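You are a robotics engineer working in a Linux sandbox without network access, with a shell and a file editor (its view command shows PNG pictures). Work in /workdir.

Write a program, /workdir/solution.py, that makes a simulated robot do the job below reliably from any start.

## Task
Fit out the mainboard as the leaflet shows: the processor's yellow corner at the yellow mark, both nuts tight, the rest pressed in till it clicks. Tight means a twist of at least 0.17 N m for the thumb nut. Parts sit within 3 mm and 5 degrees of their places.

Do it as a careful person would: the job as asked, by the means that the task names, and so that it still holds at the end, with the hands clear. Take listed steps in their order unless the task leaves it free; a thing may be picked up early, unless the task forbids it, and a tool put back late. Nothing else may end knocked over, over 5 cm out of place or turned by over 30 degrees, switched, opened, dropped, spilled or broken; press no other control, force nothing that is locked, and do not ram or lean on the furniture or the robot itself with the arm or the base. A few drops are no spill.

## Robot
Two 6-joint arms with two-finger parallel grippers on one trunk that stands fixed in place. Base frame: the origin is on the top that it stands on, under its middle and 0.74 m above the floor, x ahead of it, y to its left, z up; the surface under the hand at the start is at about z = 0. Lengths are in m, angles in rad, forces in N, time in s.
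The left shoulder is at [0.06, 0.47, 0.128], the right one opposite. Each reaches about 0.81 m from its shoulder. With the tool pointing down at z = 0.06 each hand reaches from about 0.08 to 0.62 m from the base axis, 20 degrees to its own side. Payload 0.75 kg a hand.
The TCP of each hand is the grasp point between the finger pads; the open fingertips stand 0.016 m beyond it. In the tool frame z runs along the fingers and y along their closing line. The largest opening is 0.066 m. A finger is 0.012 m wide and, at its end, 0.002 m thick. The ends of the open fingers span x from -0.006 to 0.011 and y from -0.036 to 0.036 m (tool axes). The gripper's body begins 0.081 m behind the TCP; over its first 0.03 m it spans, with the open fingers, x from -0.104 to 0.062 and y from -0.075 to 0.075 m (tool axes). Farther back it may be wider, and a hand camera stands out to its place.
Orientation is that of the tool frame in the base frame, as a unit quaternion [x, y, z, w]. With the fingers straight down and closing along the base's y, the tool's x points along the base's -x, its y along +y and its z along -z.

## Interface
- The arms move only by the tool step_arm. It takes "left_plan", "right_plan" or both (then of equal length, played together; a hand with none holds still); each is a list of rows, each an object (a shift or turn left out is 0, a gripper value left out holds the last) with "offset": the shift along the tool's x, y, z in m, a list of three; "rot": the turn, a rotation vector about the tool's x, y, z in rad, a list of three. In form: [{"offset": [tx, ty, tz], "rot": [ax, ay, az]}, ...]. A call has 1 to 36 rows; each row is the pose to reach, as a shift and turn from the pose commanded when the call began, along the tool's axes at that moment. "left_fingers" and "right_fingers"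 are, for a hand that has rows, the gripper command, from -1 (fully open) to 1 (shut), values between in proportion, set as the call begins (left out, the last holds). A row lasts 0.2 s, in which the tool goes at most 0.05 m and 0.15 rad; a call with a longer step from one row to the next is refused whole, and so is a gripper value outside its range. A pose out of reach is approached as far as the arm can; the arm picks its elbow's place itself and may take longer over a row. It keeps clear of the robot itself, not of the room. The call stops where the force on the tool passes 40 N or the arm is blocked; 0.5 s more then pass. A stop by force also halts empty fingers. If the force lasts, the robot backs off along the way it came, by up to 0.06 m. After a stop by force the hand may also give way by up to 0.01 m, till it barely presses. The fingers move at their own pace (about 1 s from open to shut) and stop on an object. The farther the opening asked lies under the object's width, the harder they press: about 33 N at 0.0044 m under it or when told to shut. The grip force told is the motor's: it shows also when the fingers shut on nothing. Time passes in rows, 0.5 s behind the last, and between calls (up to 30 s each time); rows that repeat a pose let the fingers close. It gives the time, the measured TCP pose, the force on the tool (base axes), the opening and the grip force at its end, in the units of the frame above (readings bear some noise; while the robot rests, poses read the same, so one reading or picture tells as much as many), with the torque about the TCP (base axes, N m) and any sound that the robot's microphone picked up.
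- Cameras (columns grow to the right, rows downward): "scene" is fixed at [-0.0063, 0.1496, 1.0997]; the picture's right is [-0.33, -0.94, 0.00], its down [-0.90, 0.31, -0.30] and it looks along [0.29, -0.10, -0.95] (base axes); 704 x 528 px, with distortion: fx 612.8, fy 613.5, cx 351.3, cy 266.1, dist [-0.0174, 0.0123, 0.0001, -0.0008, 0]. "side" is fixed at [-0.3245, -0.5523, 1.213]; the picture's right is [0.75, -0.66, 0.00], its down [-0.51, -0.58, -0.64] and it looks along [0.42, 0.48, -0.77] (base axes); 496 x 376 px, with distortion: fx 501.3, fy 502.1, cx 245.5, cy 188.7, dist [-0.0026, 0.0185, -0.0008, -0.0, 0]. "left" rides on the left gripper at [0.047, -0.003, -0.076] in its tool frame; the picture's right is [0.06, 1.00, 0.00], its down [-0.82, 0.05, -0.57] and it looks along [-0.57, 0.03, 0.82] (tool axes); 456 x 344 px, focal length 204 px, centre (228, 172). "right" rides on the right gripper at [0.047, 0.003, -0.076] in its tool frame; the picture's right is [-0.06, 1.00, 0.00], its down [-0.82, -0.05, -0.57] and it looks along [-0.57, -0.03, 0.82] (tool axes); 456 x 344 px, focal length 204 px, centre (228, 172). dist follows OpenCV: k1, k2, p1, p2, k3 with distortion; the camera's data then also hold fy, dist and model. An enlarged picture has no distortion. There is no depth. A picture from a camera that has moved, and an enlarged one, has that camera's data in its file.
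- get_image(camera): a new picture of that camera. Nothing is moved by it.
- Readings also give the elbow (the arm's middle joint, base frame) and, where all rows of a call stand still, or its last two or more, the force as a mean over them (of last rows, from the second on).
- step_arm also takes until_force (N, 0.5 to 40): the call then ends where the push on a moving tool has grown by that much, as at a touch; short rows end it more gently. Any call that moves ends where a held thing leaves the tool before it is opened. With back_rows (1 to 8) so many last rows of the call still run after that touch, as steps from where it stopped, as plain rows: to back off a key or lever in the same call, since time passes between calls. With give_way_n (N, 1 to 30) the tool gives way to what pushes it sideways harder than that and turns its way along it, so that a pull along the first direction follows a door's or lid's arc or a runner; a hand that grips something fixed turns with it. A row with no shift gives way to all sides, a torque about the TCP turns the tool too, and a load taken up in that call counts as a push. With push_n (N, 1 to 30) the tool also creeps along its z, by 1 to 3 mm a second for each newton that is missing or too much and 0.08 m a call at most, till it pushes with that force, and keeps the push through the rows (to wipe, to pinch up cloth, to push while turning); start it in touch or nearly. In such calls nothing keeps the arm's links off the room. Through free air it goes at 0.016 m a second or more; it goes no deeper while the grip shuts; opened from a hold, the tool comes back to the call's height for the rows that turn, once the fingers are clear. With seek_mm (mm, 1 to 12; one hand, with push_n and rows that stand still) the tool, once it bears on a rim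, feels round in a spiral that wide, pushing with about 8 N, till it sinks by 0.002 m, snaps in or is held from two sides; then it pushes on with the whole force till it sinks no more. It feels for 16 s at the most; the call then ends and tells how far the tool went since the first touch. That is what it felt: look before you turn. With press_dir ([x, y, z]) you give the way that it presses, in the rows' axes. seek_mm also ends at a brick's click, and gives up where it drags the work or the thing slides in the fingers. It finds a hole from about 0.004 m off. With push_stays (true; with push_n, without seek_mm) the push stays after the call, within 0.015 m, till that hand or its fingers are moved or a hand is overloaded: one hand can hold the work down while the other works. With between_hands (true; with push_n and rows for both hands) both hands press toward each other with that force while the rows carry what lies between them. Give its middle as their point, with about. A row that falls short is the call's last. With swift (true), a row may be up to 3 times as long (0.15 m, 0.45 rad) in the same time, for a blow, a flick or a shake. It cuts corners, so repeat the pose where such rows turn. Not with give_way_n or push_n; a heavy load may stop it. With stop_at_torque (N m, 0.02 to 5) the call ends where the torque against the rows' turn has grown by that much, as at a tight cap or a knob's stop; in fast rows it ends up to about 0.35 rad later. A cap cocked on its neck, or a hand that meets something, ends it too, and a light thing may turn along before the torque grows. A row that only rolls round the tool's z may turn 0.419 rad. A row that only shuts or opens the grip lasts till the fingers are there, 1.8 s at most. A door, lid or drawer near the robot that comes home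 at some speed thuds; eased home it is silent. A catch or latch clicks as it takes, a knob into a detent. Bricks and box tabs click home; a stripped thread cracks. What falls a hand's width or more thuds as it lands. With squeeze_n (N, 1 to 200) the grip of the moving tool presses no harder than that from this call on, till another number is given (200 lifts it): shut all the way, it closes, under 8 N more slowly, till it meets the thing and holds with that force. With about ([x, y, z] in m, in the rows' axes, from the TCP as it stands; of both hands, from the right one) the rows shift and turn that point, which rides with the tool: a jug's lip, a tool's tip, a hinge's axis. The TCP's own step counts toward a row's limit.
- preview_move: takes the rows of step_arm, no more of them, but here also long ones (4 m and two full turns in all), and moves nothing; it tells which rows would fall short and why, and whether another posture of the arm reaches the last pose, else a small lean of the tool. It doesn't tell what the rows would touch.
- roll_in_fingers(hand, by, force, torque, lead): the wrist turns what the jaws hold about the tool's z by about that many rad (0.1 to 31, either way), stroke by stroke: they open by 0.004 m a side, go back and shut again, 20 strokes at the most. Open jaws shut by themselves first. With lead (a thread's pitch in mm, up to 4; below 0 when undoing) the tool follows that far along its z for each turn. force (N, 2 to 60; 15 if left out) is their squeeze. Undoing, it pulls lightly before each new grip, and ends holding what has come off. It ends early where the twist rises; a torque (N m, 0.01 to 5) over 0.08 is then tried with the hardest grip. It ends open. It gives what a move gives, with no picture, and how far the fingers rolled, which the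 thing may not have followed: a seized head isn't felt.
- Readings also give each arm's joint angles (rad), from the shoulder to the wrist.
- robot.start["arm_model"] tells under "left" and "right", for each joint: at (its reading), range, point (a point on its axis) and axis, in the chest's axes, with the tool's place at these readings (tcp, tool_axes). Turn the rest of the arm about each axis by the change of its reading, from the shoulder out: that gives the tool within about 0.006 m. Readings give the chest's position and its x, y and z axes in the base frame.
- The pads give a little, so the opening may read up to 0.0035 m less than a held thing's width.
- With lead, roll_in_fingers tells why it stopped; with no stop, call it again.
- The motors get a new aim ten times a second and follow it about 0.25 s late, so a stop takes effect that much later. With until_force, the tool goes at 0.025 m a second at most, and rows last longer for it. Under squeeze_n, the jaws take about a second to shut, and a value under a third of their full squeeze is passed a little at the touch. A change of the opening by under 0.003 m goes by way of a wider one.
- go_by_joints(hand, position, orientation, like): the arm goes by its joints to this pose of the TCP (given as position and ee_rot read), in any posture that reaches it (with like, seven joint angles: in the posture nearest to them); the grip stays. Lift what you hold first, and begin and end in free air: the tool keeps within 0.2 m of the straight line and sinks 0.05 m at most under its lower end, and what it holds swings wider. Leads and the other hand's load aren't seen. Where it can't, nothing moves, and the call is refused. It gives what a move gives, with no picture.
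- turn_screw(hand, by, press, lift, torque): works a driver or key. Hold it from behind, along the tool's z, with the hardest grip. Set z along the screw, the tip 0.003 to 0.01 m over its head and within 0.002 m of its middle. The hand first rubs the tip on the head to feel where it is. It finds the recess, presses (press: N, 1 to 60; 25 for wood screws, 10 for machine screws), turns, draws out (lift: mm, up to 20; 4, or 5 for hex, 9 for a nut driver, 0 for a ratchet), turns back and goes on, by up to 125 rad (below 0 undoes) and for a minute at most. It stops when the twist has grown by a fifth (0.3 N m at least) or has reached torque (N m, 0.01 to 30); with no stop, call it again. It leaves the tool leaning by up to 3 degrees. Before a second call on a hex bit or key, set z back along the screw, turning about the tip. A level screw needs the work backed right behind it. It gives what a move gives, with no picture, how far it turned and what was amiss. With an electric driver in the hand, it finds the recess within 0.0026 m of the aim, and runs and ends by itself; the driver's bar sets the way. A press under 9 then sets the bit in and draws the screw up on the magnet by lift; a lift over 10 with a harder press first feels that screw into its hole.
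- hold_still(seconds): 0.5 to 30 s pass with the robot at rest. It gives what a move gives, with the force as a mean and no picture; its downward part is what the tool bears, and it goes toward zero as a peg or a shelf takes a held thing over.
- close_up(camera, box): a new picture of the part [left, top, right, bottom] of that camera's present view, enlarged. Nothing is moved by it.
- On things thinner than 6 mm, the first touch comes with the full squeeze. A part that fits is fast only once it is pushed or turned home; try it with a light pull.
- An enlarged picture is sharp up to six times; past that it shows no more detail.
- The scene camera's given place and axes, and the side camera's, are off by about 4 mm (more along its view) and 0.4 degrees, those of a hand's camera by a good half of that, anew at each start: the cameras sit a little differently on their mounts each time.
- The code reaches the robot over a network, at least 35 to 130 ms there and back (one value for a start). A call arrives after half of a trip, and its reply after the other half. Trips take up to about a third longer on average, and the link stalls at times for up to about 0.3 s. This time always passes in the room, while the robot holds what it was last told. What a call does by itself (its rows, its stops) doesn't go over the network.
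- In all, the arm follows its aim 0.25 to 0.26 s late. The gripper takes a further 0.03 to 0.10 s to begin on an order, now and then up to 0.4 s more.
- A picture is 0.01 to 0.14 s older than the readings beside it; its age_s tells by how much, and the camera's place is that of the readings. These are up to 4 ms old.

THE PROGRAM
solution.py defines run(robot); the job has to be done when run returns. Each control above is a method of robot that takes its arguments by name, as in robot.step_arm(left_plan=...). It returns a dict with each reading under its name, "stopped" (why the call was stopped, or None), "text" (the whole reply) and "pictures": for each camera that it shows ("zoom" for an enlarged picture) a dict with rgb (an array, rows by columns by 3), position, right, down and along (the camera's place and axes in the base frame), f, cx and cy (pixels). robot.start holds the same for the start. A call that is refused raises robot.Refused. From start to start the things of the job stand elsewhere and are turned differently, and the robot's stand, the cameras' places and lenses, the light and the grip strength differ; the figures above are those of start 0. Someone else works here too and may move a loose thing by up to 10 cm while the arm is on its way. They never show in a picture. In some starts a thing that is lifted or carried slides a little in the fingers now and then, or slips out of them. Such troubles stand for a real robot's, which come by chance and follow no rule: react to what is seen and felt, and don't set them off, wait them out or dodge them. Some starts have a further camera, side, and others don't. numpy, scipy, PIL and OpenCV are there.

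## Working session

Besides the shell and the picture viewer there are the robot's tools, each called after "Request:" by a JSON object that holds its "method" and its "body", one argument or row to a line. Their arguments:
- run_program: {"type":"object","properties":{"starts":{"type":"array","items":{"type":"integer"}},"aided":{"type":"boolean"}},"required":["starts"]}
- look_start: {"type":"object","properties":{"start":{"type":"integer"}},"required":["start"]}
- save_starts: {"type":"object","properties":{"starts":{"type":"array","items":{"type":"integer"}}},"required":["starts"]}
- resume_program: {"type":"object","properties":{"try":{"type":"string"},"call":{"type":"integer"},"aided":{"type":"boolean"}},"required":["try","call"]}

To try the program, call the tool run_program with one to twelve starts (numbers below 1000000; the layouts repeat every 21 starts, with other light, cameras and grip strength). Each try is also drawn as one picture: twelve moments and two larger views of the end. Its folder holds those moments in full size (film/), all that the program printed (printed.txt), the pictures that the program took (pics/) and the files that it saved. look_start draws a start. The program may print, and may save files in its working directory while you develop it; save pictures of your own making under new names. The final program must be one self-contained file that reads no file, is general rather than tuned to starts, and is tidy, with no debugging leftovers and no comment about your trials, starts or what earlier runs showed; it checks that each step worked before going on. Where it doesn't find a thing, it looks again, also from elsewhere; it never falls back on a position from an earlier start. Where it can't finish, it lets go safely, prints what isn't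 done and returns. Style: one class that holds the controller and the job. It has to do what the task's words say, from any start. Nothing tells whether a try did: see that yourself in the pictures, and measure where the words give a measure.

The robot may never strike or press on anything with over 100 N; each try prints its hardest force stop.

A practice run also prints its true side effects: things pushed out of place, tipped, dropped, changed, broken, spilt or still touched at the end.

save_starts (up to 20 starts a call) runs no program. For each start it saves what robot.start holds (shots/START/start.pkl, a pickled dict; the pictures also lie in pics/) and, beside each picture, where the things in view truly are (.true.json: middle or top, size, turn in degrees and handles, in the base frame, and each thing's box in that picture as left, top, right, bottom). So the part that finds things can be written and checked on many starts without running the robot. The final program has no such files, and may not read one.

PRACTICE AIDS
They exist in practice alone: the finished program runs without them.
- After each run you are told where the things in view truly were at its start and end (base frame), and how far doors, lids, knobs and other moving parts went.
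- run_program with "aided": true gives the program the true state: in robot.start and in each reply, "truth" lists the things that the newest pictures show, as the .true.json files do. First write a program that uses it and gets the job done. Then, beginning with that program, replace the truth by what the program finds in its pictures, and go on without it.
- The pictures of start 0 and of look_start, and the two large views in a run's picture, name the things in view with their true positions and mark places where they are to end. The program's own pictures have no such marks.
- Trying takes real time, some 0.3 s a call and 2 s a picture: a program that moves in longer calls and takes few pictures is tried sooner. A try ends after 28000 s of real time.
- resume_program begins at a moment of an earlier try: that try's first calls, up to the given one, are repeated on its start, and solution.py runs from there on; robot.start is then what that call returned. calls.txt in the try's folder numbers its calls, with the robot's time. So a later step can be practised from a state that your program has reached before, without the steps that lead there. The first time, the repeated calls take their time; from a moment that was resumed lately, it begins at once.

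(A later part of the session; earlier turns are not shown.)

View /tmp/a.png

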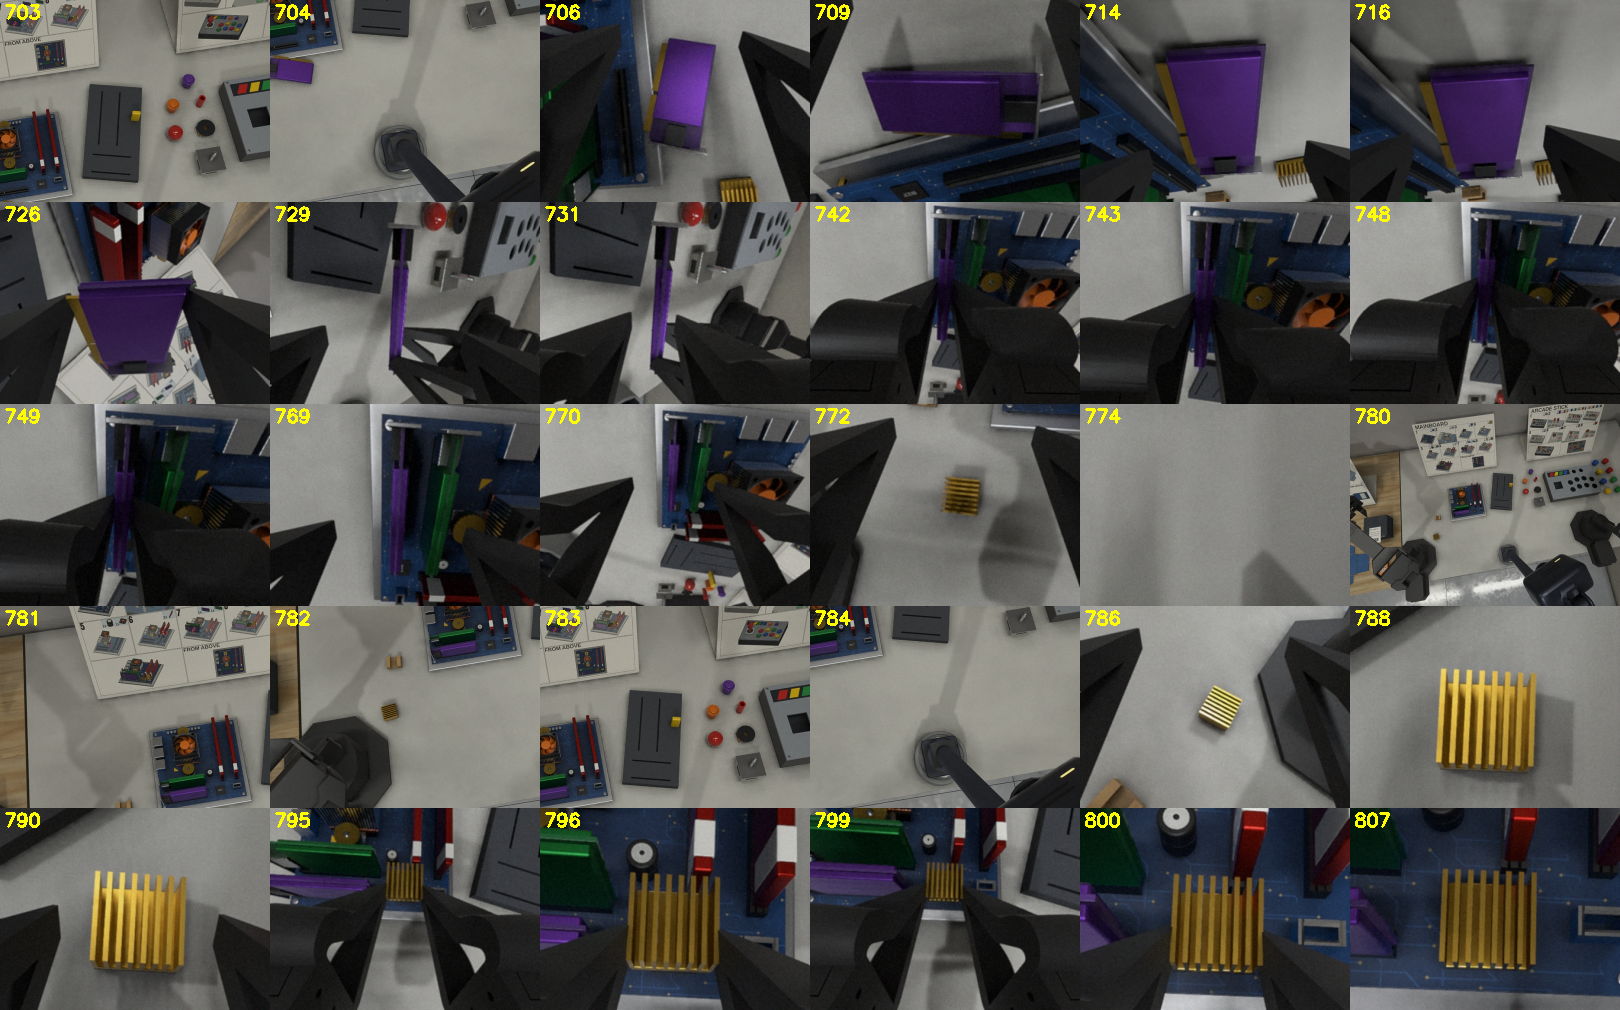

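Request:
{"method": "run_program", "body": {
  "starts": [134,135,136,139,140,141,143,145,147,151,153,167]
}}

```text
start 134: the program ran to its end; ended at 1535 s after 956 calls; force stops 0; side effects: none; picture: runs/050_start134/film.png
truly, at the start (base frame, m): mainboard test rig middle [0.393, 0.164, 0.026], turned -103.0 degrees; processor middle [0.218, 0.27, 0.017], turned -71.0 degrees; processor cooler middle [0.355, 0.352, 0.021], turned -96.0 degrees; thumb nut middle [0.468, 0.363, 0.008], turned 131.0 degrees; thumb nut middle [0.446, 0.458, 0.008], turned 17.0 degrees; cooler fan middle [0.229, 0.432, 0.008], turned -112.0 degrees; memory module middle [0.367, -0.005, 0.028], turned -90.0 degrees; memory module middle [0.367, -0.045, 0.028], turned -90.0 degrees; network card middle [0.164, 0.018, 0.006], turned -41.0 degrees; sound card middle [0.479, -0.049, 0.012], turned 98.0 degrees; chip heat sink middle [0.31, 0.433, 0.008], turned 160.0 degrees; boot stick middle [0.367, -0.081, 0.029], turned -90.0 degrees; beeper middle [0.48, 0.313, 0.007], turned -130.0 degrees; arcade stick case middle [0.33, -0.44, 0.026], turned -90.0 degrees; leaflet middle [0.629, -0.44, 0.133], turned -90.0 degrees; shaft sleeve middle [0.395, -0.25, 0.016], turned -90.0 degrees
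truly, at the end (base frame, m): mainboard test rig middle [0.393, 0.164, 0.026], turned -103.0 degrees; processor middle [0.42, 0.181, 0.026], turned -103.0 degrees; processor cooler middle [0.418, 0.18, 0.05], turned -103.0 degrees; thumb nut middle [0.378, 0.19, 0.042], turned 86.0 degrees; thumb nut middle [0.461, 0.17, 0.042], turned -41.0 degrees; cooler fan middle [0.418, 0.18, 0.073], turned -103.0 degrees; memory module middle [0.394, 0.087, 0.039], turned -103.0 degrees; memory module middle [0.4, 0.116, 0.039], turned -103.0 degrees; network card middle [0.355, 0.21, 0.049], turned -103.0 degrees; sound card middle [0.327, 0.217, 0.049], turned -103.0 degrees; chip heat sink middle [0.317, 0.144, 0.029], turned 77.0 degrees; boot stick middle [0.31, 0.109, 0.045], turned -104.0 degrees; beeper middle [0.359, 0.15, 0.029], turned -83.0 degrees; address label middle [0.203, 0.645, 0.075], turned -90.0 degrees; label feeder middle [0.246, 0.645, 0.038], turned -90.0 degrees; switch box middle [0.045, 0.63, 0.009], turned -90.0 degrees
truly, parts that move: blue mailer right inner wall turns from 90 (shut) to 0 (open) degrees: -0 at the start, -0 to -0 on the way, -0 at the end
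The processor is in.
The cooler is in.
The first nut took a twist of up to 0.77 N m.
The first nut is in.
Setback with the second nut: it does not turn under the fingers.
Setback with the second nut: it does not turn under the fingers.
Setback with the second nut: it does not turn under the fingers.
The second nut took a twist of up to 0.53 N m.
The second nut is in.
The beeper is in.
The fan is in.
The first memory module is in.
The second memory module is in.
The sound card is in.
The network card is in.
The heat sink is in.
The boot stick is in.
The mainboard is fitted out.

start 135: the program ran to its end; ended at 1322 s after 804 calls; force stops 0; side effects: none; picture: runs/050_start135/film.png
truly, at the start (base frame, m): mainboard test rig middle [0.182, 0.212, 0.026], turned -77.0 degrees; processor middle [0.219, 0.427, 0.017], turned -83.0 degrees; processor cooler middle [0.49, 0.523, 0.021], turned -59.0 degrees; thumb nut middle [0.334, 0.305, 0.008], turned 67.0 degrees; thumb nut middle [0.399, 0.378, 0.008], turned -110.0 degrees; cooler fan middle [0.316, 0.437, 0.008], turned -124.0 degrees; memory module middle [0.308, 0.044, 0.028], turned -84.0 degrees; memory module middle [0.312, 0.004, 0.028], turned -84.0 degrees; network card middle [0.125, 0.045, 0.015], turned -55.0 degrees; sound card middle [0.147, -0.062, 0.016], turned 3.0 degrees; chip heat sink middle [0.311, 0.368, 0.008], turned 15.0 degrees; boot stick middle [0.316, -0.032, 0.029], turned -84.0 degrees; beeper middle [0.285, 0.506, 0.007], turned -103.0 degrees; arcade stick case middle [0.28, -0.39, 0.026], turned -90.0 degrees; leaflet middle [0.579, -0.39, 0.133], turned -90.0 degrees; shaft sleeve middle [0.345, -0.2, 0.016], turned -90.0 degrees
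truly, at the end (base frame, m): mainboard test rig middle [0.182, 0.212, 0.026], turned -77.0 degrees; processor middle [0.198, 0.239, 0.026], turned -77.0 degrees; processor cooler middle [0.197, 0.238, 0.05], turned -75.0 degrees; thumb nut middle [0.24, 0.248, 0.042], turned 77.0 degrees; thumb nut middle [0.157, 0.229, 0.042], turned -127.0 degrees; cooler fan middle [0.197, 0.238, 0.073], turned -165.0 degrees; memory module middle [0.21, 0.172, 0.039], turned -77.0 degrees; memory module middle [0.217, 0.143, 0.039], turned -77.0 degrees; network card middle [0.127, 0.236, 0.049], turned -77.0 degrees; sound card middle [0.1, 0.23, 0.049], turned -77.0 degrees; chip heat sink middle [0.123, 0.16, 0.029], turned -77.0 degrees; boot stick middle [0.132, 0.126, 0.047], turned -77.0 degrees; beeper middle [0.158, 0.185, 0.029], turned -151.0 degrees; address label middle [0.153, 0.695, 0.075], turned -90.0 degrees; label feeder middle [0.196, 0.695, 0.038], turned -90.0 degrees; processor rest middle [0.219, 0.428, 0.007], turned -83.0 degrees
Setback with the processor: it has slipped out of the fingers.
The processor is in.
Setback with the cooler: it does not sit in its place.
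The cooler is in.
The first nut took a twist of up to 0.67 N m.
The first nut is in.
The second nut took a twist of up to 0.32 N m.
The second nut is in.
The beeper is in.
The fan is in.
The first memory module is in.
The second memory module is in.
The sound card is in.
The network card is in.
The heat sink is in.
The boot stick is in.
The mainboard is fitted out.

start 136: the program ran to its end; ended at 1277 s after 780 calls; force stops 0; side effects: none; picture: runs/050_start136/film.png
truly, at the start (base frame, m): mainboard test rig middle [0.301, 0.174, 0.026], turned -78.0 degrees; processor middle [0.332, 0.373, 0.017], turned -94.0 degrees; processor cooler middle [0.092, 0.298, 0.021], turned 177.0 degrees; thumb nut middle [0.466, 0.284, 0.008], turned 34.0 degrees; thumb nut middle [0.596, 0.43, 0.008], turned 19.0 degrees; cooler fan middle [0.449, 0.356, 0.008], turned -8.0 degrees; memory module middle [0.376, -0.029, 0.028], turned -85.0 degrees; memory module middle [0.379, -0.069, 0.028], turned -85.0 degrees; network card middle [0.486, -0.117, 0.014], turned -144.0 degrees; sound card middle [0.161, -0.038, 0.006], turned -35.0 degrees; chip heat sink middle [0.211, 0.414, 0.008], turned -56.0 degrees; boot stick middle [0.382, -0.104, 0.029], turned -85.0 degrees; beeper middle [0.369, 0.421, 0.007], turned 140.0 degrees; arcade stick case middle [0.33, -0.44, 0.026], turned -90.0 degrees; leaflet middle [0.629, -0.44, 0.133], turned -90.0 degrees; shaft sleeve middle [0.395, -0.25, 0.016], turned -90.0 degrees
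truly, at the end (base frame, m): mainboard test rig middle [0.301, 0.174, 0.026], turned -79.0 degrees; processor middle [0.318, 0.201, 0.026], turned -79.0 degrees; processor cooler middle [0.317, 0.199, 0.05], turned -78.0 degrees; thumb nut middle [0.36, 0.209, 0.042], turned 75.0 degrees; thumb nut middle [0.276, 0.192, 0.042], turned 108.0 degrees; cooler fan middle [0.317, 0.199, 0.073], turned -78.0 degrees; memory module middle [0.333, 0.104, 0.039], turned -79.0 degrees; memory module middle [0.328, 0.134, 0.039], turned -79.0 degrees; network card middle [0.246, 0.201, 0.049], turned -79.0 degrees; sound card middle [0.219, 0.195, 0.049], turned -79.0 degrees; chip heat sink middle [0.241, 0.124, 0.029], turned 102.0 degrees; boot stick middle [0.249, 0.09, 0.046], turned -79.0 degrees; beeper middle [0.276, 0.148, 0.029], turned 108.0 degrees; address label middle [0.203, 0.645, 0.075], turned -90.0 degrees; label feeder middle [0.246, 0.645, 0.038], turned -90.0 degrees; switch box middle [0.045, 0.63, 0.009], turned -90.0 degrees
The processor is in.
The cooler is in.
Setback with the first nut: it is not where it was seen.
The first nut took a twist of up to 0.38 N m.
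The first nut is in.
The second nut took a twist of up to 0.51 N m.
The second nut is in.
The beeper is in.
The fan is in.
The first memory module is in.
The second memory module is in.
The network card is in.
The sound card is in.
The heat sink is in.
The boot stick is in.
The mainboard is fitted out.

start 139: the program ran to its end; ended at 1296 s after 777 calls; force stops 0; side effects: none; picture: runs/050_start139/film.png
truly, at the start (base frame, m): mainboard test rig middle [0.342, 0.174, 0.026], turned -85.0 degrees; processor middle [0.252, 0.341, 0.017], turned -124.0 degrees; processor cooler middle [0.35, 0.357, 0.021], turned -77.0 degrees; thumb nut middle [0.444, 0.416, 0.008], turned -178.0 degrees; thumb nut middle [0.534, 0.416, 0.008], turned -9.0 degrees; cooler fan middle [0.152, 0.199, 0.008], turned 137.0 degrees; memory module middle [0.367, 0.004, 0.028], turned -87.0 degrees; memory module middle [0.369, -0.036, 0.028], turned -87.0 degrees; network card middle [0.156, -0.06, 0.006], turned -55.0 degrees; sound card middle [0.238, -0.14, 0.006], turned 13.0 degrees; chip heat sink middle [0.424, 0.499, 0.008], turned 74.0 degrees; boot stick middle [0.371, -0.072, 0.029], turned -87.0 degrees; beeper middle [0.498, 0.351, 0.007], turned -154.0 degrees; card holder middle [0.339, -0.027, 0.008], turned -87.0 degrees; ball top middle [0.33, -0.175, 0.016], turned -90.0 degrees; small orange button middle [0.395, -0.185, 0.015], turned -90.0 degrees
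truly, at the end (base frame, m): mainboard test rig middle [0.342, 0.174, 0.026], turned -85.0 degrees; processor middle [0.362, 0.198, 0.026], turned -85.0 degrees; processor cooler middle [0.361, 0.198, 0.05], turned -84.0 degrees; thumb nut middle [0.405, 0.201, 0.042], turned -177.0 degrees; thumb nut middle [0.319, 0.195, 0.042], turned -26.0 degrees; cooler fan middle [0.361, 0.198, 0.073], turned 96.0 degrees; memory module middle [0.364, 0.131, 0.039], turned -85.0 degrees; memory module middle [0.367, 0.101, 0.039], turned -85.0 degrees; network card middle [0.291, 0.207, 0.05], turned -85.0 degrees; sound card middle [0.263, 0.205, 0.05], turned -85.0 degrees; chip heat sink middle [0.276, 0.132, 0.029], turned -85.0 degrees; boot stick middle [0.28, 0.097, 0.046], turned -86.0 degrees; beeper middle [0.314, 0.151, 0.029], turned 149.0 degrees; address label middle [0.203, 0.645, 0.075], turned -90.0 degrees; label feeder middle [0.246, 0.645, 0.038], turned -90.0 degrees; switch box middle [0.045, 0.63, 0.009], turned -90.0 degrees
The processor is in.
The cooler is in.
The first nut took a twist of up to 0.28 N m.
The first nut is in.
The second nut took a twist of up to 0.40 N m.
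The second nut is in.
The beeper is in.
The fan is in.
The first memory module is in.
The second memory module is in.
The sound card is in.
The network card is in.
The heat sink is in.
The boot stick is in.
The mainboard is fitted out.

start 140: the program ran to its end; ended at 1408 s after 866 calls; force stops 0; side effects: none; picture: runs/050_start140/film.png
truly, at the start (base frame, m): mainboard test rig middle [0.235, 0.156, 0.026], turned -90.0 degrees; processor middle [0.25, 0.316, 0.017], turned -84.0 degrees; processor cooler middle [0.34, 0.369, 0.021], turned 19.0 degrees; thumb nut middle [0.488, 0.279, 0.008], turned -14.0 degrees; thumb nut middle [0.476, 0.428, 0.008], turned -76.0 degrees; cooler fan middle [0.382, 0.476, 0.008], turned -23.0 degrees; memory module middle [0.431, 0.001, 0.028], turned -94.0 degrees; memory module middle [0.429, -0.039, 0.028], turned -94.0 degrees; network card middle [0.479, 0.171, 0.006], turned 108.0 degrees; sound card middle [0.16, -0.082, 0.006], turned 65.0 degrees; chip heat sink middle [0.37, 0.179, 0.008], turned -3.0 degrees; boot stick middle [0.427, -0.075, 0.029], turned -94.0 degrees; beeper middle [0.25, 0.398, 0.007], turned 163.0 degrees; arcade stick case middle [0.33, -0.44, 0.026], turned -90.0 degrees; leaflet middle [0.629, -0.44, 0.133], turned -90.0 degrees; processor rest middle [0.25, 0.316, 0.007], turned -84.0 degrees
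truly, at the end (base frame, m): mainboard test rig middle [0.235, 0.156, 0.026], turned -90.0 degrees; processor middle [0.257, 0.178, 0.026], turned -89.0 degrees; processor cooler middle [0.256, 0.177, 0.05], turned -90.0 degrees; thumb nut middle [0.3, 0.179, 0.042], turned -20.0 degrees; thumb nut middle [0.214, 0.178, 0.042], turned -96.0 degrees; cooler fan middle [0.256, 0.177, 0.073], turned -90.0 degrees; memory module middle [0.253, 0.081, 0.039], turned -90.0 degrees; memory module middle [0.254, 0.111, 0.039], turned -90.0 degrees; network card middle [0.187, 0.192, 0.05], turned -90.0 degrees; sound card middle [0.159, 0.192, 0.049], turned -90.0 degrees; chip heat sink middle [0.166, 0.119, 0.029], turned -90.0 degrees; boot stick middle [0.167, 0.083, 0.045], turned 90.0 degrees; beeper middle [0.205, 0.135, 0.029], turned 116.0 degrees; address label middle [0.203, 0.645, 0.075], turned -90.0 degrees; label feeder middle [0.246, 0.645, 0.038], turned -90.0 degrees; switch box middle [0.045, 0.63, 0.009], turned -90.0 degrees
The processor is in.
The cooler is in.
The first nut took a twist of up to 0.43 N m.
The first nut is in.
The second nut took a twist of up to 0.39 N m.
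The second nut is in.
The beeper is in.
The fan is in.
The first memory module is in.
The second memory module is in.
The sound card is in.
The network card is in.
The heat sink is in.
The boot stick is in.
The mainboard is fitted out.

start 141: the program ran to its end; ended at 1308 s after 848 calls; force stops 0; side effects: none; picture: runs/050_start141/film.png
truly, at the start (base frame, m): mainboard test rig middle [0.244, 0.167, 0.026], turned -178.0 degrees; processor middle [0.163, 0.314, 0.017], turned -98.0 degrees; processor cooler middle [0.372, 0.341, 0.021], turned -98.0 degrees; thumb nut middle [0.445, 0.258, 0.008], turned -120.0 degrees; thumb nut middle [0.476, 0.329, 0.008], turned 118.0 degrees; cooler fan middle [0.226, 0.457, 0.008], turned -3.0 degrees; memory module middle [0.344, 0.002, 0.028], turned -89.0 degrees; memory module middle [0.344, -0.038, 0.028], turned -89.0 degrees; network card middle [0.422, 0.159, 0.006], turned 2.0 degrees; sound card middle [0.183, -0.001, 0.015], turned -95.0 degrees; chip heat sink middle [0.25, 0.369, 0.008], turned -11.0 degrees; boot stick middle [0.345, -0.074, 0.029], turned -89.0 degrees; beeper middle [0.403, 0.102, 0.007], turned 46.0 degrees; card holder middle [0.314, -0.029, 0.008], turned -89.0 degrees; ball top middle [0.33, -0.175, 0.016], turned -90.0 degrees; small orange button middle [0.395, -0.185, 0.015], turned -90.0 degrees
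truly, at the end (base frame, m): mainboard test rig middle [0.244, 0.167, 0.026], turned -178.0 degrees; processor middle [0.267, 0.145, 0.026], turned -178.0 degrees; processor cooler middle [0.266, 0.147, 0.05], turned -178.0 degrees; thumb nut middle [0.269, 0.103, 0.042], turned 133.0 degrees; thumb nut middle [0.266, 0.189, 0.042], turned 56.0 degrees; cooler fan middle [0.266, 0.147, 0.073], turned -88.0 degrees; memory module middle [0.17, 0.146, 0.039], turned -178.0 degrees; memory module middle [0.2, 0.147, 0.039], turned -178.0 degrees; network card middle [0.279, 0.216, 0.049], turned -178.0 degrees; sound card middle [0.278, 0.244, 0.049], turned -178.0 degrees; chip heat sink middle [0.205, 0.234, 0.029], turned -178.0 degrees; boot stick middle [0.169, 0.232, 0.046], turned 2.0 degrees; beeper middle [0.222, 0.196, 0.029], turned 50.0 degrees; address label middle [0.203, 0.645, 0.075], turned -90.0 degrees; label feeder middle [0.246, 0.645, 0.038], turned -90.0 degrees; switch box middle [0.045, 0.63, 0.009], turned -90.0 degrees
The processor is in.
The cooler is in.
The first nut took a twist of up to 0.42 N m.
The first nut is in.
The second nut took a twist of up to 0.55 N m.
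The second nut is in.
The beeper is in.
The fan is in.
The first memory module is in.
The second memory module is in.
The sound card is in.
The network card is in.
The heat sink is in.
The boot stick is in.
The mainboard is fitted out.

start 143: the program ran to its end; ended at 1278 s after 841 calls; force stops 0; side effects: none; picture: runs/050_start143/film.png
truly, at the start (base frame, m): mainboard test rig middle [0.25, 0.235, 0.026], turned -172.0 degrees; processor middle [0.268, 0.427, 0.017], turned -82.0 degrees; processor cooler middle [0.447, 0.264, 0.021], turned -30.0 degrees; thumb nut middle [0.486, 0.389, 0.008], turned -80.0 degrees; thumb nut middle [0.379, 0.537, 0.008], turned 63.0 degrees; cooler fan middle [0.252, 0.502, 0.008], turned -72.0 degrees; memory module middle [0.407, 0.012, 0.028], turned -93.0 degrees; memory module middle [0.405, -0.028, 0.028], turned -93.0 degrees; network card middle [0.168, 0.008, 0.006], turned 47.0 degrees; sound card middle [0.276, -0.009, 0.038], turned -93.0 degrees; chip heat sink middle [0.42, 0.483, 0.008], turned 93.0 degrees; boot stick middle [0.403, -0.064, 0.029], turned -93.0 degrees; beeper middle [0.489, 0.433, 0.007], turned 125.0 degrees; card holder middle [0.375, -0.016, 0.008], turned -93.0 degrees; ball top middle [0.33, -0.125, 0.016], turned -90.0 degrees; small orange button middle [0.395, -0.135, 0.015], turned -90.0 degrees
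truly, at the end (base frame, m): mainboard test rig middle [0.25, 0.235, 0.026], turned -172.0 degrees; processor middle [0.275, 0.216, 0.026], turned -172.0 degrees; processor cooler middle [0.273, 0.217, 0.05], turned 8.0 degrees; thumb nut middle [0.28, 0.173, 0.042], turned 164.0 degrees; thumb nut middle [0.269, 0.258, 0.042], turned -48.0 degrees; cooler fan middle [0.273, 0.217, 0.073], turned -172.0 degrees; memory module middle [0.178, 0.207, 0.039], turned -172.0 degrees; memory module middle [0.208, 0.211, 0.039], turned -172.0 degrees; network card middle [0.28, 0.287, 0.049], turned -172.0 degrees; sound card middle [0.276, 0.315, 0.049], turned -172.0 degrees; chip heat sink middle [0.204, 0.298, 0.029], turned 8.0 degrees; boot stick middle [0.168, 0.292, 0.045], turned -173.0 degrees; beeper middle [0.225, 0.261, 0.029], turned 45.0 degrees; address label middle [0.203, 0.695, 0.075], turned -90.0 degrees; label feeder middle [0.246, 0.695, 0.038], turned -90.0 degrees; switch box middle [0.045, 0.68, 0.009], turned -90.0 degrees
The processor is in.
The cooler is in.
The first nut took a twist of up to 0.42 N m.
The first nut is in.
The second nut took a twist of up to 0.48 N m.
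The second nut is in.
The beeper is in.
The fan is in.
The first memory module is in.
The second memory module is in.
The sound card is in.
The network card is in.
The heat sink is in.
The boot stick is in.
The mainboard is fitted out.

start 145: the program ran to its end; ended at 1649 s after 980 calls; force stops 0; side effects: none; picture: runs/050_start145/film.png
truly, at the start (base frame, m): mainboard test rig middle [0.349, 0.19, 0.026], turned -95.0 degrees; processor middle [0.185, 0.274, 0.017], turned -91.0 degrees; processor cooler middle [0.135, 0.068, 0.021], turned 30.0 degrees; thumb nut middle [0.462, 0.34, 0.008], turned 87.0 degrees; thumb nut middle [0.362, 0.38, 0.008], turned 21.0 degrees; cooler fan middle [0.271, 0.478, 0.008], turned 34.0 degrees; memory module middle [0.354, -0.018, 0.028], turned -88.0 degrees; memory module middle [0.356, -0.058, 0.028], turned -88.0 degrees; network card middle [0.124, 0.208, 0.006], turned -74.0 degrees; sound card middle [0.238, -0.135, 0.015], turned 4.0 degrees; chip heat sink middle [0.384, 0.454, 0.008], turned -37.0 degrees; boot stick middle [0.357, -0.094, 0.029], turned -88.0 degrees; beeper middle [0.47, 0.422, 0.007], turned 19.0 degrees; arcade stick case middle [0.33, -0.44, 0.026], turned -90.0 degrees; leaflet middle [0.629, -0.44, 0.133], turned -90.0 degrees; shaft sleeve middle [0.395, -0.25, 0.016], turned -90.0 degrees
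truly, at the end (base frame, m): mainboard test rig middle [0.349, 0.19, 0.026], turned -95.0 degrees; processor middle [0.373, 0.21, 0.026], turned -95.0 degrees; processor cooler middle [0.372, 0.21, 0.05], turned 86.0 degrees; thumb nut middle [0.416, 0.206, 0.042], turned 74.0 degrees; thumb nut middle [0.33, 0.214, 0.042], turned 8.0 degrees; cooler fan middle [0.372, 0.21, 0.073], turned -4.0 degrees; memory module middle [0.36, 0.113, 0.039], turned -95.0 degrees; memory module middle [0.362, 0.143, 0.039], turned -95.0 degrees; network card middle [0.304, 0.23, 0.049], turned -95.0 degrees; sound card middle [0.276, 0.233, 0.049], turned -95.0 degrees; chip heat sink middle [0.277, 0.159, 0.029], turned 85.0 degrees; boot stick middle [0.275, 0.123, 0.046], turned -95.0 degrees; beeper middle [0.317, 0.172, 0.029], turned -48.0 degrees; address label middle [0.203, 0.645, 0.075], turned -90.0 degrees; label feeder middle [0.246, 0.645, 0.038], turned -90.0 degrees; switch box middle [0.045, 0.63, 0.009], turned -90.0 degrees
Setback with the processor: it does not sit in its place.
Setback with the processor: it has slipped out of the fingers.
The processor is in.
The cooler is in.
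The first nut took a twist of up to 0.45 N m.
The first nut is in.
Setback with the second nut: it does not turn under the fingers.
The second nut took a twist of up to 0.16 N m.
The second nut took a twist of up to 0.45 N m.
The second nut is in.
The beeper is in.
The fan is in.
The first memory module is in.
The second memory module is in.
The sound card is in.
Setback with the network card: the board is not where it was seen.
Setback with the network card: it has slipped out of the fingers.
The network card is in.
The heat sink is in.
The boot stick is in.
The mainboard is fitted out.

start 147: the program ran to its end; ended at 1408 s after 891 calls; force stops 0; side effects: none; picture: runs/050_start147/film.png
truly, at the start (base frame, m): mainboard test rig middle [0.294, 0.184, 0.026], turned -88.0 degrees; processor middle [0.292, 0.332, 0.017], turned -93.0 degrees; processor cooler middle [0.211, 0.444, 0.021], turned -27.0 degrees; thumb nut middle [0.429, 0.348, 0.008], turned 150.0 degrees; thumb nut middle [0.441, 0.222, 0.008], turned -19.0 degrees; cooler fan middle [0.077, 0.227, 0.008], turned -102.0 degrees; memory module middle [0.375, -0.025, 0.028], turned -98.0 degrees; memory module middle [0.369, -0.064, 0.028], turned -98.0 degrees; network card middle [0.11, -0.067, 0.006], turned -9.0 degrees; sound card middle [0.336, 0.05, 0.01], turned -10.0 degrees; chip heat sink middle [0.381, 0.411, 0.008], turned -124.0 degrees; boot stick middle [0.364, -0.1, 0.029], turned -98.0 degrees; beeper middle [0.209, 0.362, 0.007], turned 166.0 degrees; arcade stick case middle [0.28, -0.44, 0.026], turned -90.0 degrees; leaflet middle [0.579, -0.44, 0.133], turned -90.0 degrees; shaft sleeve middle [0.345, -0.25, 0.016], turned -90.0 degrees
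truly, at the end (base frame, m): mainboard test rig middle [0.294, 0.184, 0.026], turned -88.0 degrees; processor middle [0.315, 0.206, 0.026], turned -88.0 degrees; processor cooler middle [0.314, 0.206, 0.05], turned -87.0 degrees; thumb nut middle [0.358, 0.207, 0.042], turned 174.0 degrees; thumb nut middle [0.272, 0.205, 0.042], turned 10.0 degrees; cooler fan middle [0.314, 0.206, 0.073], turned -87.0 degrees; memory module middle [0.314, 0.109, 0.039], turned -88.0 degrees; memory module middle [0.314, 0.139, 0.039], turned -88.0 degrees; network card middle [0.245, 0.219, 0.049], turned -88.0 degrees; sound card middle [0.217, 0.218, 0.049], turned -88.0 degrees; chip heat sink middle [0.226, 0.145, 0.029], turned 92.0 degrees; boot stick middle [0.228, 0.108, 0.046], turned 92.0 degrees; beeper middle [0.265, 0.162, 0.029], turned 137.0 degrees; address label middle [0.153, 0.645, 0.075], turned -90.0 degrees; label feeder middle [0.196, 0.645, 0.038], turned -90.0 degrees; arcade stick case middle [0.28, -0.44, 0.026], turned -90.0 degrees
truly, parts that move: blue mailer right inner wall turns from 90 (shut) to 0 (open) degrees: -0 at the start, -0 to -0 on the way, -0 at the end
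The processor is in.
The cooler is in.
The first nut took a twist of up to 0.15 N m.
The first nut took a twist of up to 0.37 N m.
The first nut is in.
The second nut took a twist of up to 0.58 N m.
The second nut is in.
The beeper is in.
The fan is in.
The first memory module is in.
The second memory module is in.
Setback with the network card: something is in the fingers' way.
Setback with the network card: the arm was stopped on its way.
Setback with the network card: the arm was stopped on its way.
Setback with the network card: it does not sit in its place.
The network card is in.
The sound card is in.
The heat sink is in.
The boot stick is in.
The mainboard is fitted out.

start 151: the program ran to its end; ended at 874 s after 567 calls; force stops 0; side effects: none; picture: runs/050_start151/film.png
truly, at the start (base frame, m): mainboard test rig middle [0.269, 0.185, 0.026], turned -89.0 degrees; processor middle [0.285, 0.343, 0.017], turned -80.0 degrees; processor cooler middle [0.297, 0.481, 0.021], turned -97.0 degrees; thumb nut middle [0.473, 0.323, 0.008], turned -121.0 degrees; thumb nut middle [0.434, 0.432, 0.008], turned 133.0 degrees; cooler fan middle [0.525, 0.468, 0.008], turned 151.0 degrees; memory module middle [0.388, 0.02, 0.028], turned -96.0 degrees; memory module middle [0.384, -0.02, 0.028], turned -96.0 degrees; network card middle [0.296, 0.0, 0.038], turned -96.0 degrees; sound card middle [0.393, -0.106, 0.006], turned -180.0 degrees; chip heat sink middle [0.419, 0.348, 0.008], turned 28.0 degrees; boot stick middle [0.38, -0.055, 0.029], turned -96.0 degrees; beeper middle [0.072, 0.245, 0.007], turned 167.0 degrees; arcade stick case middle [0.33, -0.44, 0.026], turned -90.0 degrees; leaflet middle [0.629, -0.44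, 0.133], turned -90.0 degrees; shaft sleeve middle [0.395, -0.25, 0.016], turned -90.0 degrees
truly, at the end (base frame, m): mainboard test rig middle [0.269, 0.185, 0.026], turned -89.0 degrees; processor middle [0.291, 0.208, 0.026], turned -89.0 degrees; processor cooler middle [0.297, 0.481, 0.021], turned -97.0 degrees; thumb nut middle [0.473, 0.323, 0.008], turned -121.0 degrees; thumb nut middle [0.434, 0.432, 0.008], turned 133.0 degrees; cooler fan middle [0.525, 0.468, 0.008], turned 151.0 degrees; memory module middle [0.289, 0.141, 0.039], turned -89.0 degrees; memory module middle [0.289, 0.111, 0.039], turned -89.0 degrees; network card middle [0.22, 0.22, 0.049], turned -89.0 degrees; sound card middle [0.192, 0.22, 0.049], turned -89.0 degrees; chip heat sink middle [0.201, 0.146, 0.029], turned -89.0 degrees; boot stick middle [0.203, 0.111, 0.046], turned -88.0 degrees; beeper middle [0.239, 0.163, 0.029], turned -163.0 degrees; address label middle [0.203, 0.645, 0.075], turned -90.0 degrees; label feeder middle [0.246, 0.645, 0.038], turned -90.0 degrees; switch box middle [0.045, 0.63, 0.009], turned -90.0 degrees
truly, parts that move: blue mailer right inner wall turns from 90 (shut) to 0 (open) degrees: -0 at the start, -0 to -0 on the way, -0 at the end
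The processor is in.
Setback with the cooler: the hand's camera cannot be brought there.
Setback with the cooler: the hand's camera cannot be brought there.
Setback with the cooler: the hand's camera cannot be brought there.
Setback with the cooler: the hand's camera cannot be brought there.
Setback with the cooler: the hand's camera cannot be brought there.
Setback with the cooler: the hand's camera cannot be brought there.
Setback with the cooler: the hand's camera cannot be brought there.
Setback with the cooler: the hand's camera cannot be brought there.
The beeper is in.
The first memory module is in.
The second memory module is in.
The sound card is in.
The network card is in.
The heat sink is in.
The boot stick is in.
Setback with the cooler: the hand's camera cannot be brought there.
Setback with the cooler: the hand's camera cannot be brought there.
Setback with the cooler: the hand's camera cannot be brought there.
Setback with the cooler: the hand's camera cannot be brought there.
Setback with the cooler: the hand's camera cannot be brought there.
Setback with the cooler: the hand's camera cannot be brought there.
Setback with the cooler: the hand's camera cannot be brought there.
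Setback with the cooler: the hand's camera cannot be brought there.
Setback with the cooler: the hand's camera cannot be brought there.
Setback with the cooler: the hand's camera cannot be brought there.
Setback with the cooler: the hand's camera cannot be brought there.
Setback with the cooler: the hand's camera cannot be brought there.
Setback with the cooler: the hand's camera cannot be brought there.
Setback with the cooler: the hand's camera cannot be brought there.
Setback with the cooler: the hand's camera cannot be brought there.
Setback with the cooler: the hand's camera cannot be brought there.
Not done: the cooler (the hand's camera cannot be brought there).
Not done: the first nut (the cooler is not in).
Not done: the second nut (the cooler is not in).
Not done: the fan (the cooler is not in).

start 153: the program ran to its end; ended at 1134 s after 723 calls; force stops 0; side effects: none; picture: runs/050_start153/film.png
truly, at the start (base frame, m): mainboard test rig middle [0.161, 0.158, 0.026], turned 81.0 degrees; processor middle [0.242, 0.372, 0.017], turned -90.0 degrees; processor cooler middle [0.355, 0.305, 0.021], turned -103.0 degrees; thumb nut middle [0.362, 0.228, 0.008], turned 175.0 degrees; thumb nut middle [0.33, 0.377, 0.008], turned -15.0 degrees; cooler fan middle [0.368, 0.457, 0.008], turned 5.0 degrees; memory module middle [0.378, -0.035, 0.028], turned -90.0 degrees; memory module middle [0.377, -0.075, 0.028], turned -90.0 degrees; network card middle [0.175, -0.075, 0.006], turned 110.0 degrees; sound card middle [0.373, 0.134, 0.006], turned 79.0 degrees; chip heat sink middle [0.262, 0.314, 0.008], turned 105.0 degrees; boot stick middle [0.377, -0.111, 0.029], turned -90.0 degrees; beeper middle [0.196, 0.385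, 0.007], turned -46.0 degrees; card holder middle [0.347, -0.065, 0.008], turned -90.0 degrees; ball top middle [0.33, -0.175, 0.016], turned -90.0 degrees; small orange button middle [0.395, -0.185, 0.015], turned -90.0 degrees
truly, at the end (base frame, m): mainboard test rig middle [0.161, 0.158, 0.026], turned 81.0 degrees; processor middle [0.136, 0.14, 0.026], turned 81.0 degrees; processor cooler middle [0.137, 0.141, 0.05], turned -99.0 degrees; thumb nut middle [0.093, 0.146, 0.042], turned 166.0 degrees; thumb nut middle [0.178, 0.133, 0.042], turned -45.0 degrees; cooler fan middle [0.137, 0.141, 0.073], turned -99.0 degrees; memory module middle [0.154, 0.235, 0.04], turned 81.0 degrees; memory module middle [0.15, 0.205, 0.039], turned 81.0 degrees; network card middle [0.203, 0.115, 0.049], turned 81.0 degrees; sound card middle [0.23, 0.11, 0.049], turned 81.0 degrees; chip heat sink middle [0.234, 0.185, 0.029], turned 81.0 degrees; boot stick middle [0.239, 0.22, 0.045], turned 82.0 degrees; beeper middle [0.194, 0.175, 0.029], turned -116.0 degrees; address label middle [0.203, 0.645, 0.075], turned -90.0 degrees; label feeder middle [0.246, 0.645, 0.038], turned -90.0 degrees; switch box middle [0.045, 0.63, 0.009], turned -90.0 degrees
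The processor is in.
The cooler is in.
The first nut took a twist of up to 0.44 N m.
The first nut is in.
The second nut took a twist of up to 0.71 N m.
The second nut is in.
The beeper is in.
The fan is in.
The first memory module is in.
The second memory module is in.
The network card is in.
The sound card is in.
The heat sink is in.
The boot stick is in.
The mainboard is fitted out.

start 167: the program ran to its end; ended at 1350 s after 841 calls; force stops 0; side effects: none; picture: runs/050_start167/film.png
truly, at the start (base frame, m): mainboard test rig middle [0.33, 0.17, 0.026], turned -90.0 degrees; processor middle [0.274, 0.363, 0.017], turned -118.0 degrees; processor cooler middle [0.123, 0.234, 0.021], turned 154.0 degrees; thumb nut middle [0.367, 0.318, 0.008], turned 94.0 degrees; thumb nut middle [0.465, 0.356, 0.008], turned -128.0 degrees; cooler fan middle [0.375, 0.429, 0.008], turned 50.0 degrees; memory module middle [0.332, -0.024, 0.028], turned -107.0 degrees; memory module middle [0.32, -0.062, 0.028], turned -107.0 degrees; network card middle [0.281, 0.036, 0.017], turned 174.0 degrees; sound card middle [0.142, -0.101, 0.015], turned 68.0 degrees; chip heat sink middle [0.262, 0.466, 0.008], turned -78.0 degrees; boot stick middle [0.31, -0.097, 0.029], turned -107.0 degrees; beeper middle [0.257, 0.306, 0.007], turned 159.0 degrees; card holder middle [0.294, -0.044, 0.008], turned -107.0 degrees; ball top middle [0.33, -0.175, 0.016], turned -90.0 degrees; small orange button middle [0.395, -0.185, 0.015], turned -90.0 degrees
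truly, at the end (base frame, m): mainboard test rig middle [0.332, 0.17, 0.026], turned -91.0 degrees; processor middle [0.354, 0.192, 0.026], turned -91.0 degrees; processor cooler middle [0.354, 0.19, 0.05], turned 89.0 degrees; thumb nut middle [0.311, 0.192, 0.042], turned 85.0 degrees; thumb nut middle [0.397, 0.191, 0.042], turned -171.0 degrees; cooler fan middle [0.354, 0.19, 0.073], turned 89.0 degrees; memory module middle [0.347, 0.095, 0.039], turned -91.0 degrees; memory module middle [0.349, 0.125, 0.039], turned -91.0 degrees; network card middle [0.284, 0.207, 0.05], turned -91.0 degrees; sound card middle [0.256, 0.208, 0.05], turned -91.0 degrees; chip heat sink middle [0.262, 0.134, 0.029], turned 89.0 degrees; boot stick middle [0.262, 0.099, 0.046], turned -92.0 degrees; beeper middle [0.301, 0.15, 0.029], turned 130.0 degrees; address label middle [0.203, 0.645, 0.075], turned -90.0 degrees; label feeder middle [0.246, 0.645, 0.038], turned -90.0 degrees; switch box middle [0.045, 0.63, 0.009], turned -90.0 degrees
The processor is in.
Setback with the cooler: it is not where it was seen.
The cooler is in.
The first nut took a twist of up to 0.47 N m.
The first nut is in.
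The second nut took a twist of up to 0.42 N m.
The second nut is in.
The beeper is in.
The fan is in.
The first memory module is in.
The second memory module is in.
The sound card is in.
Setback with the network card: it does not sit in its place.
The network card is in.
The heat sink is in.
The boot stick is in.
The mainboard is fitted out.
```

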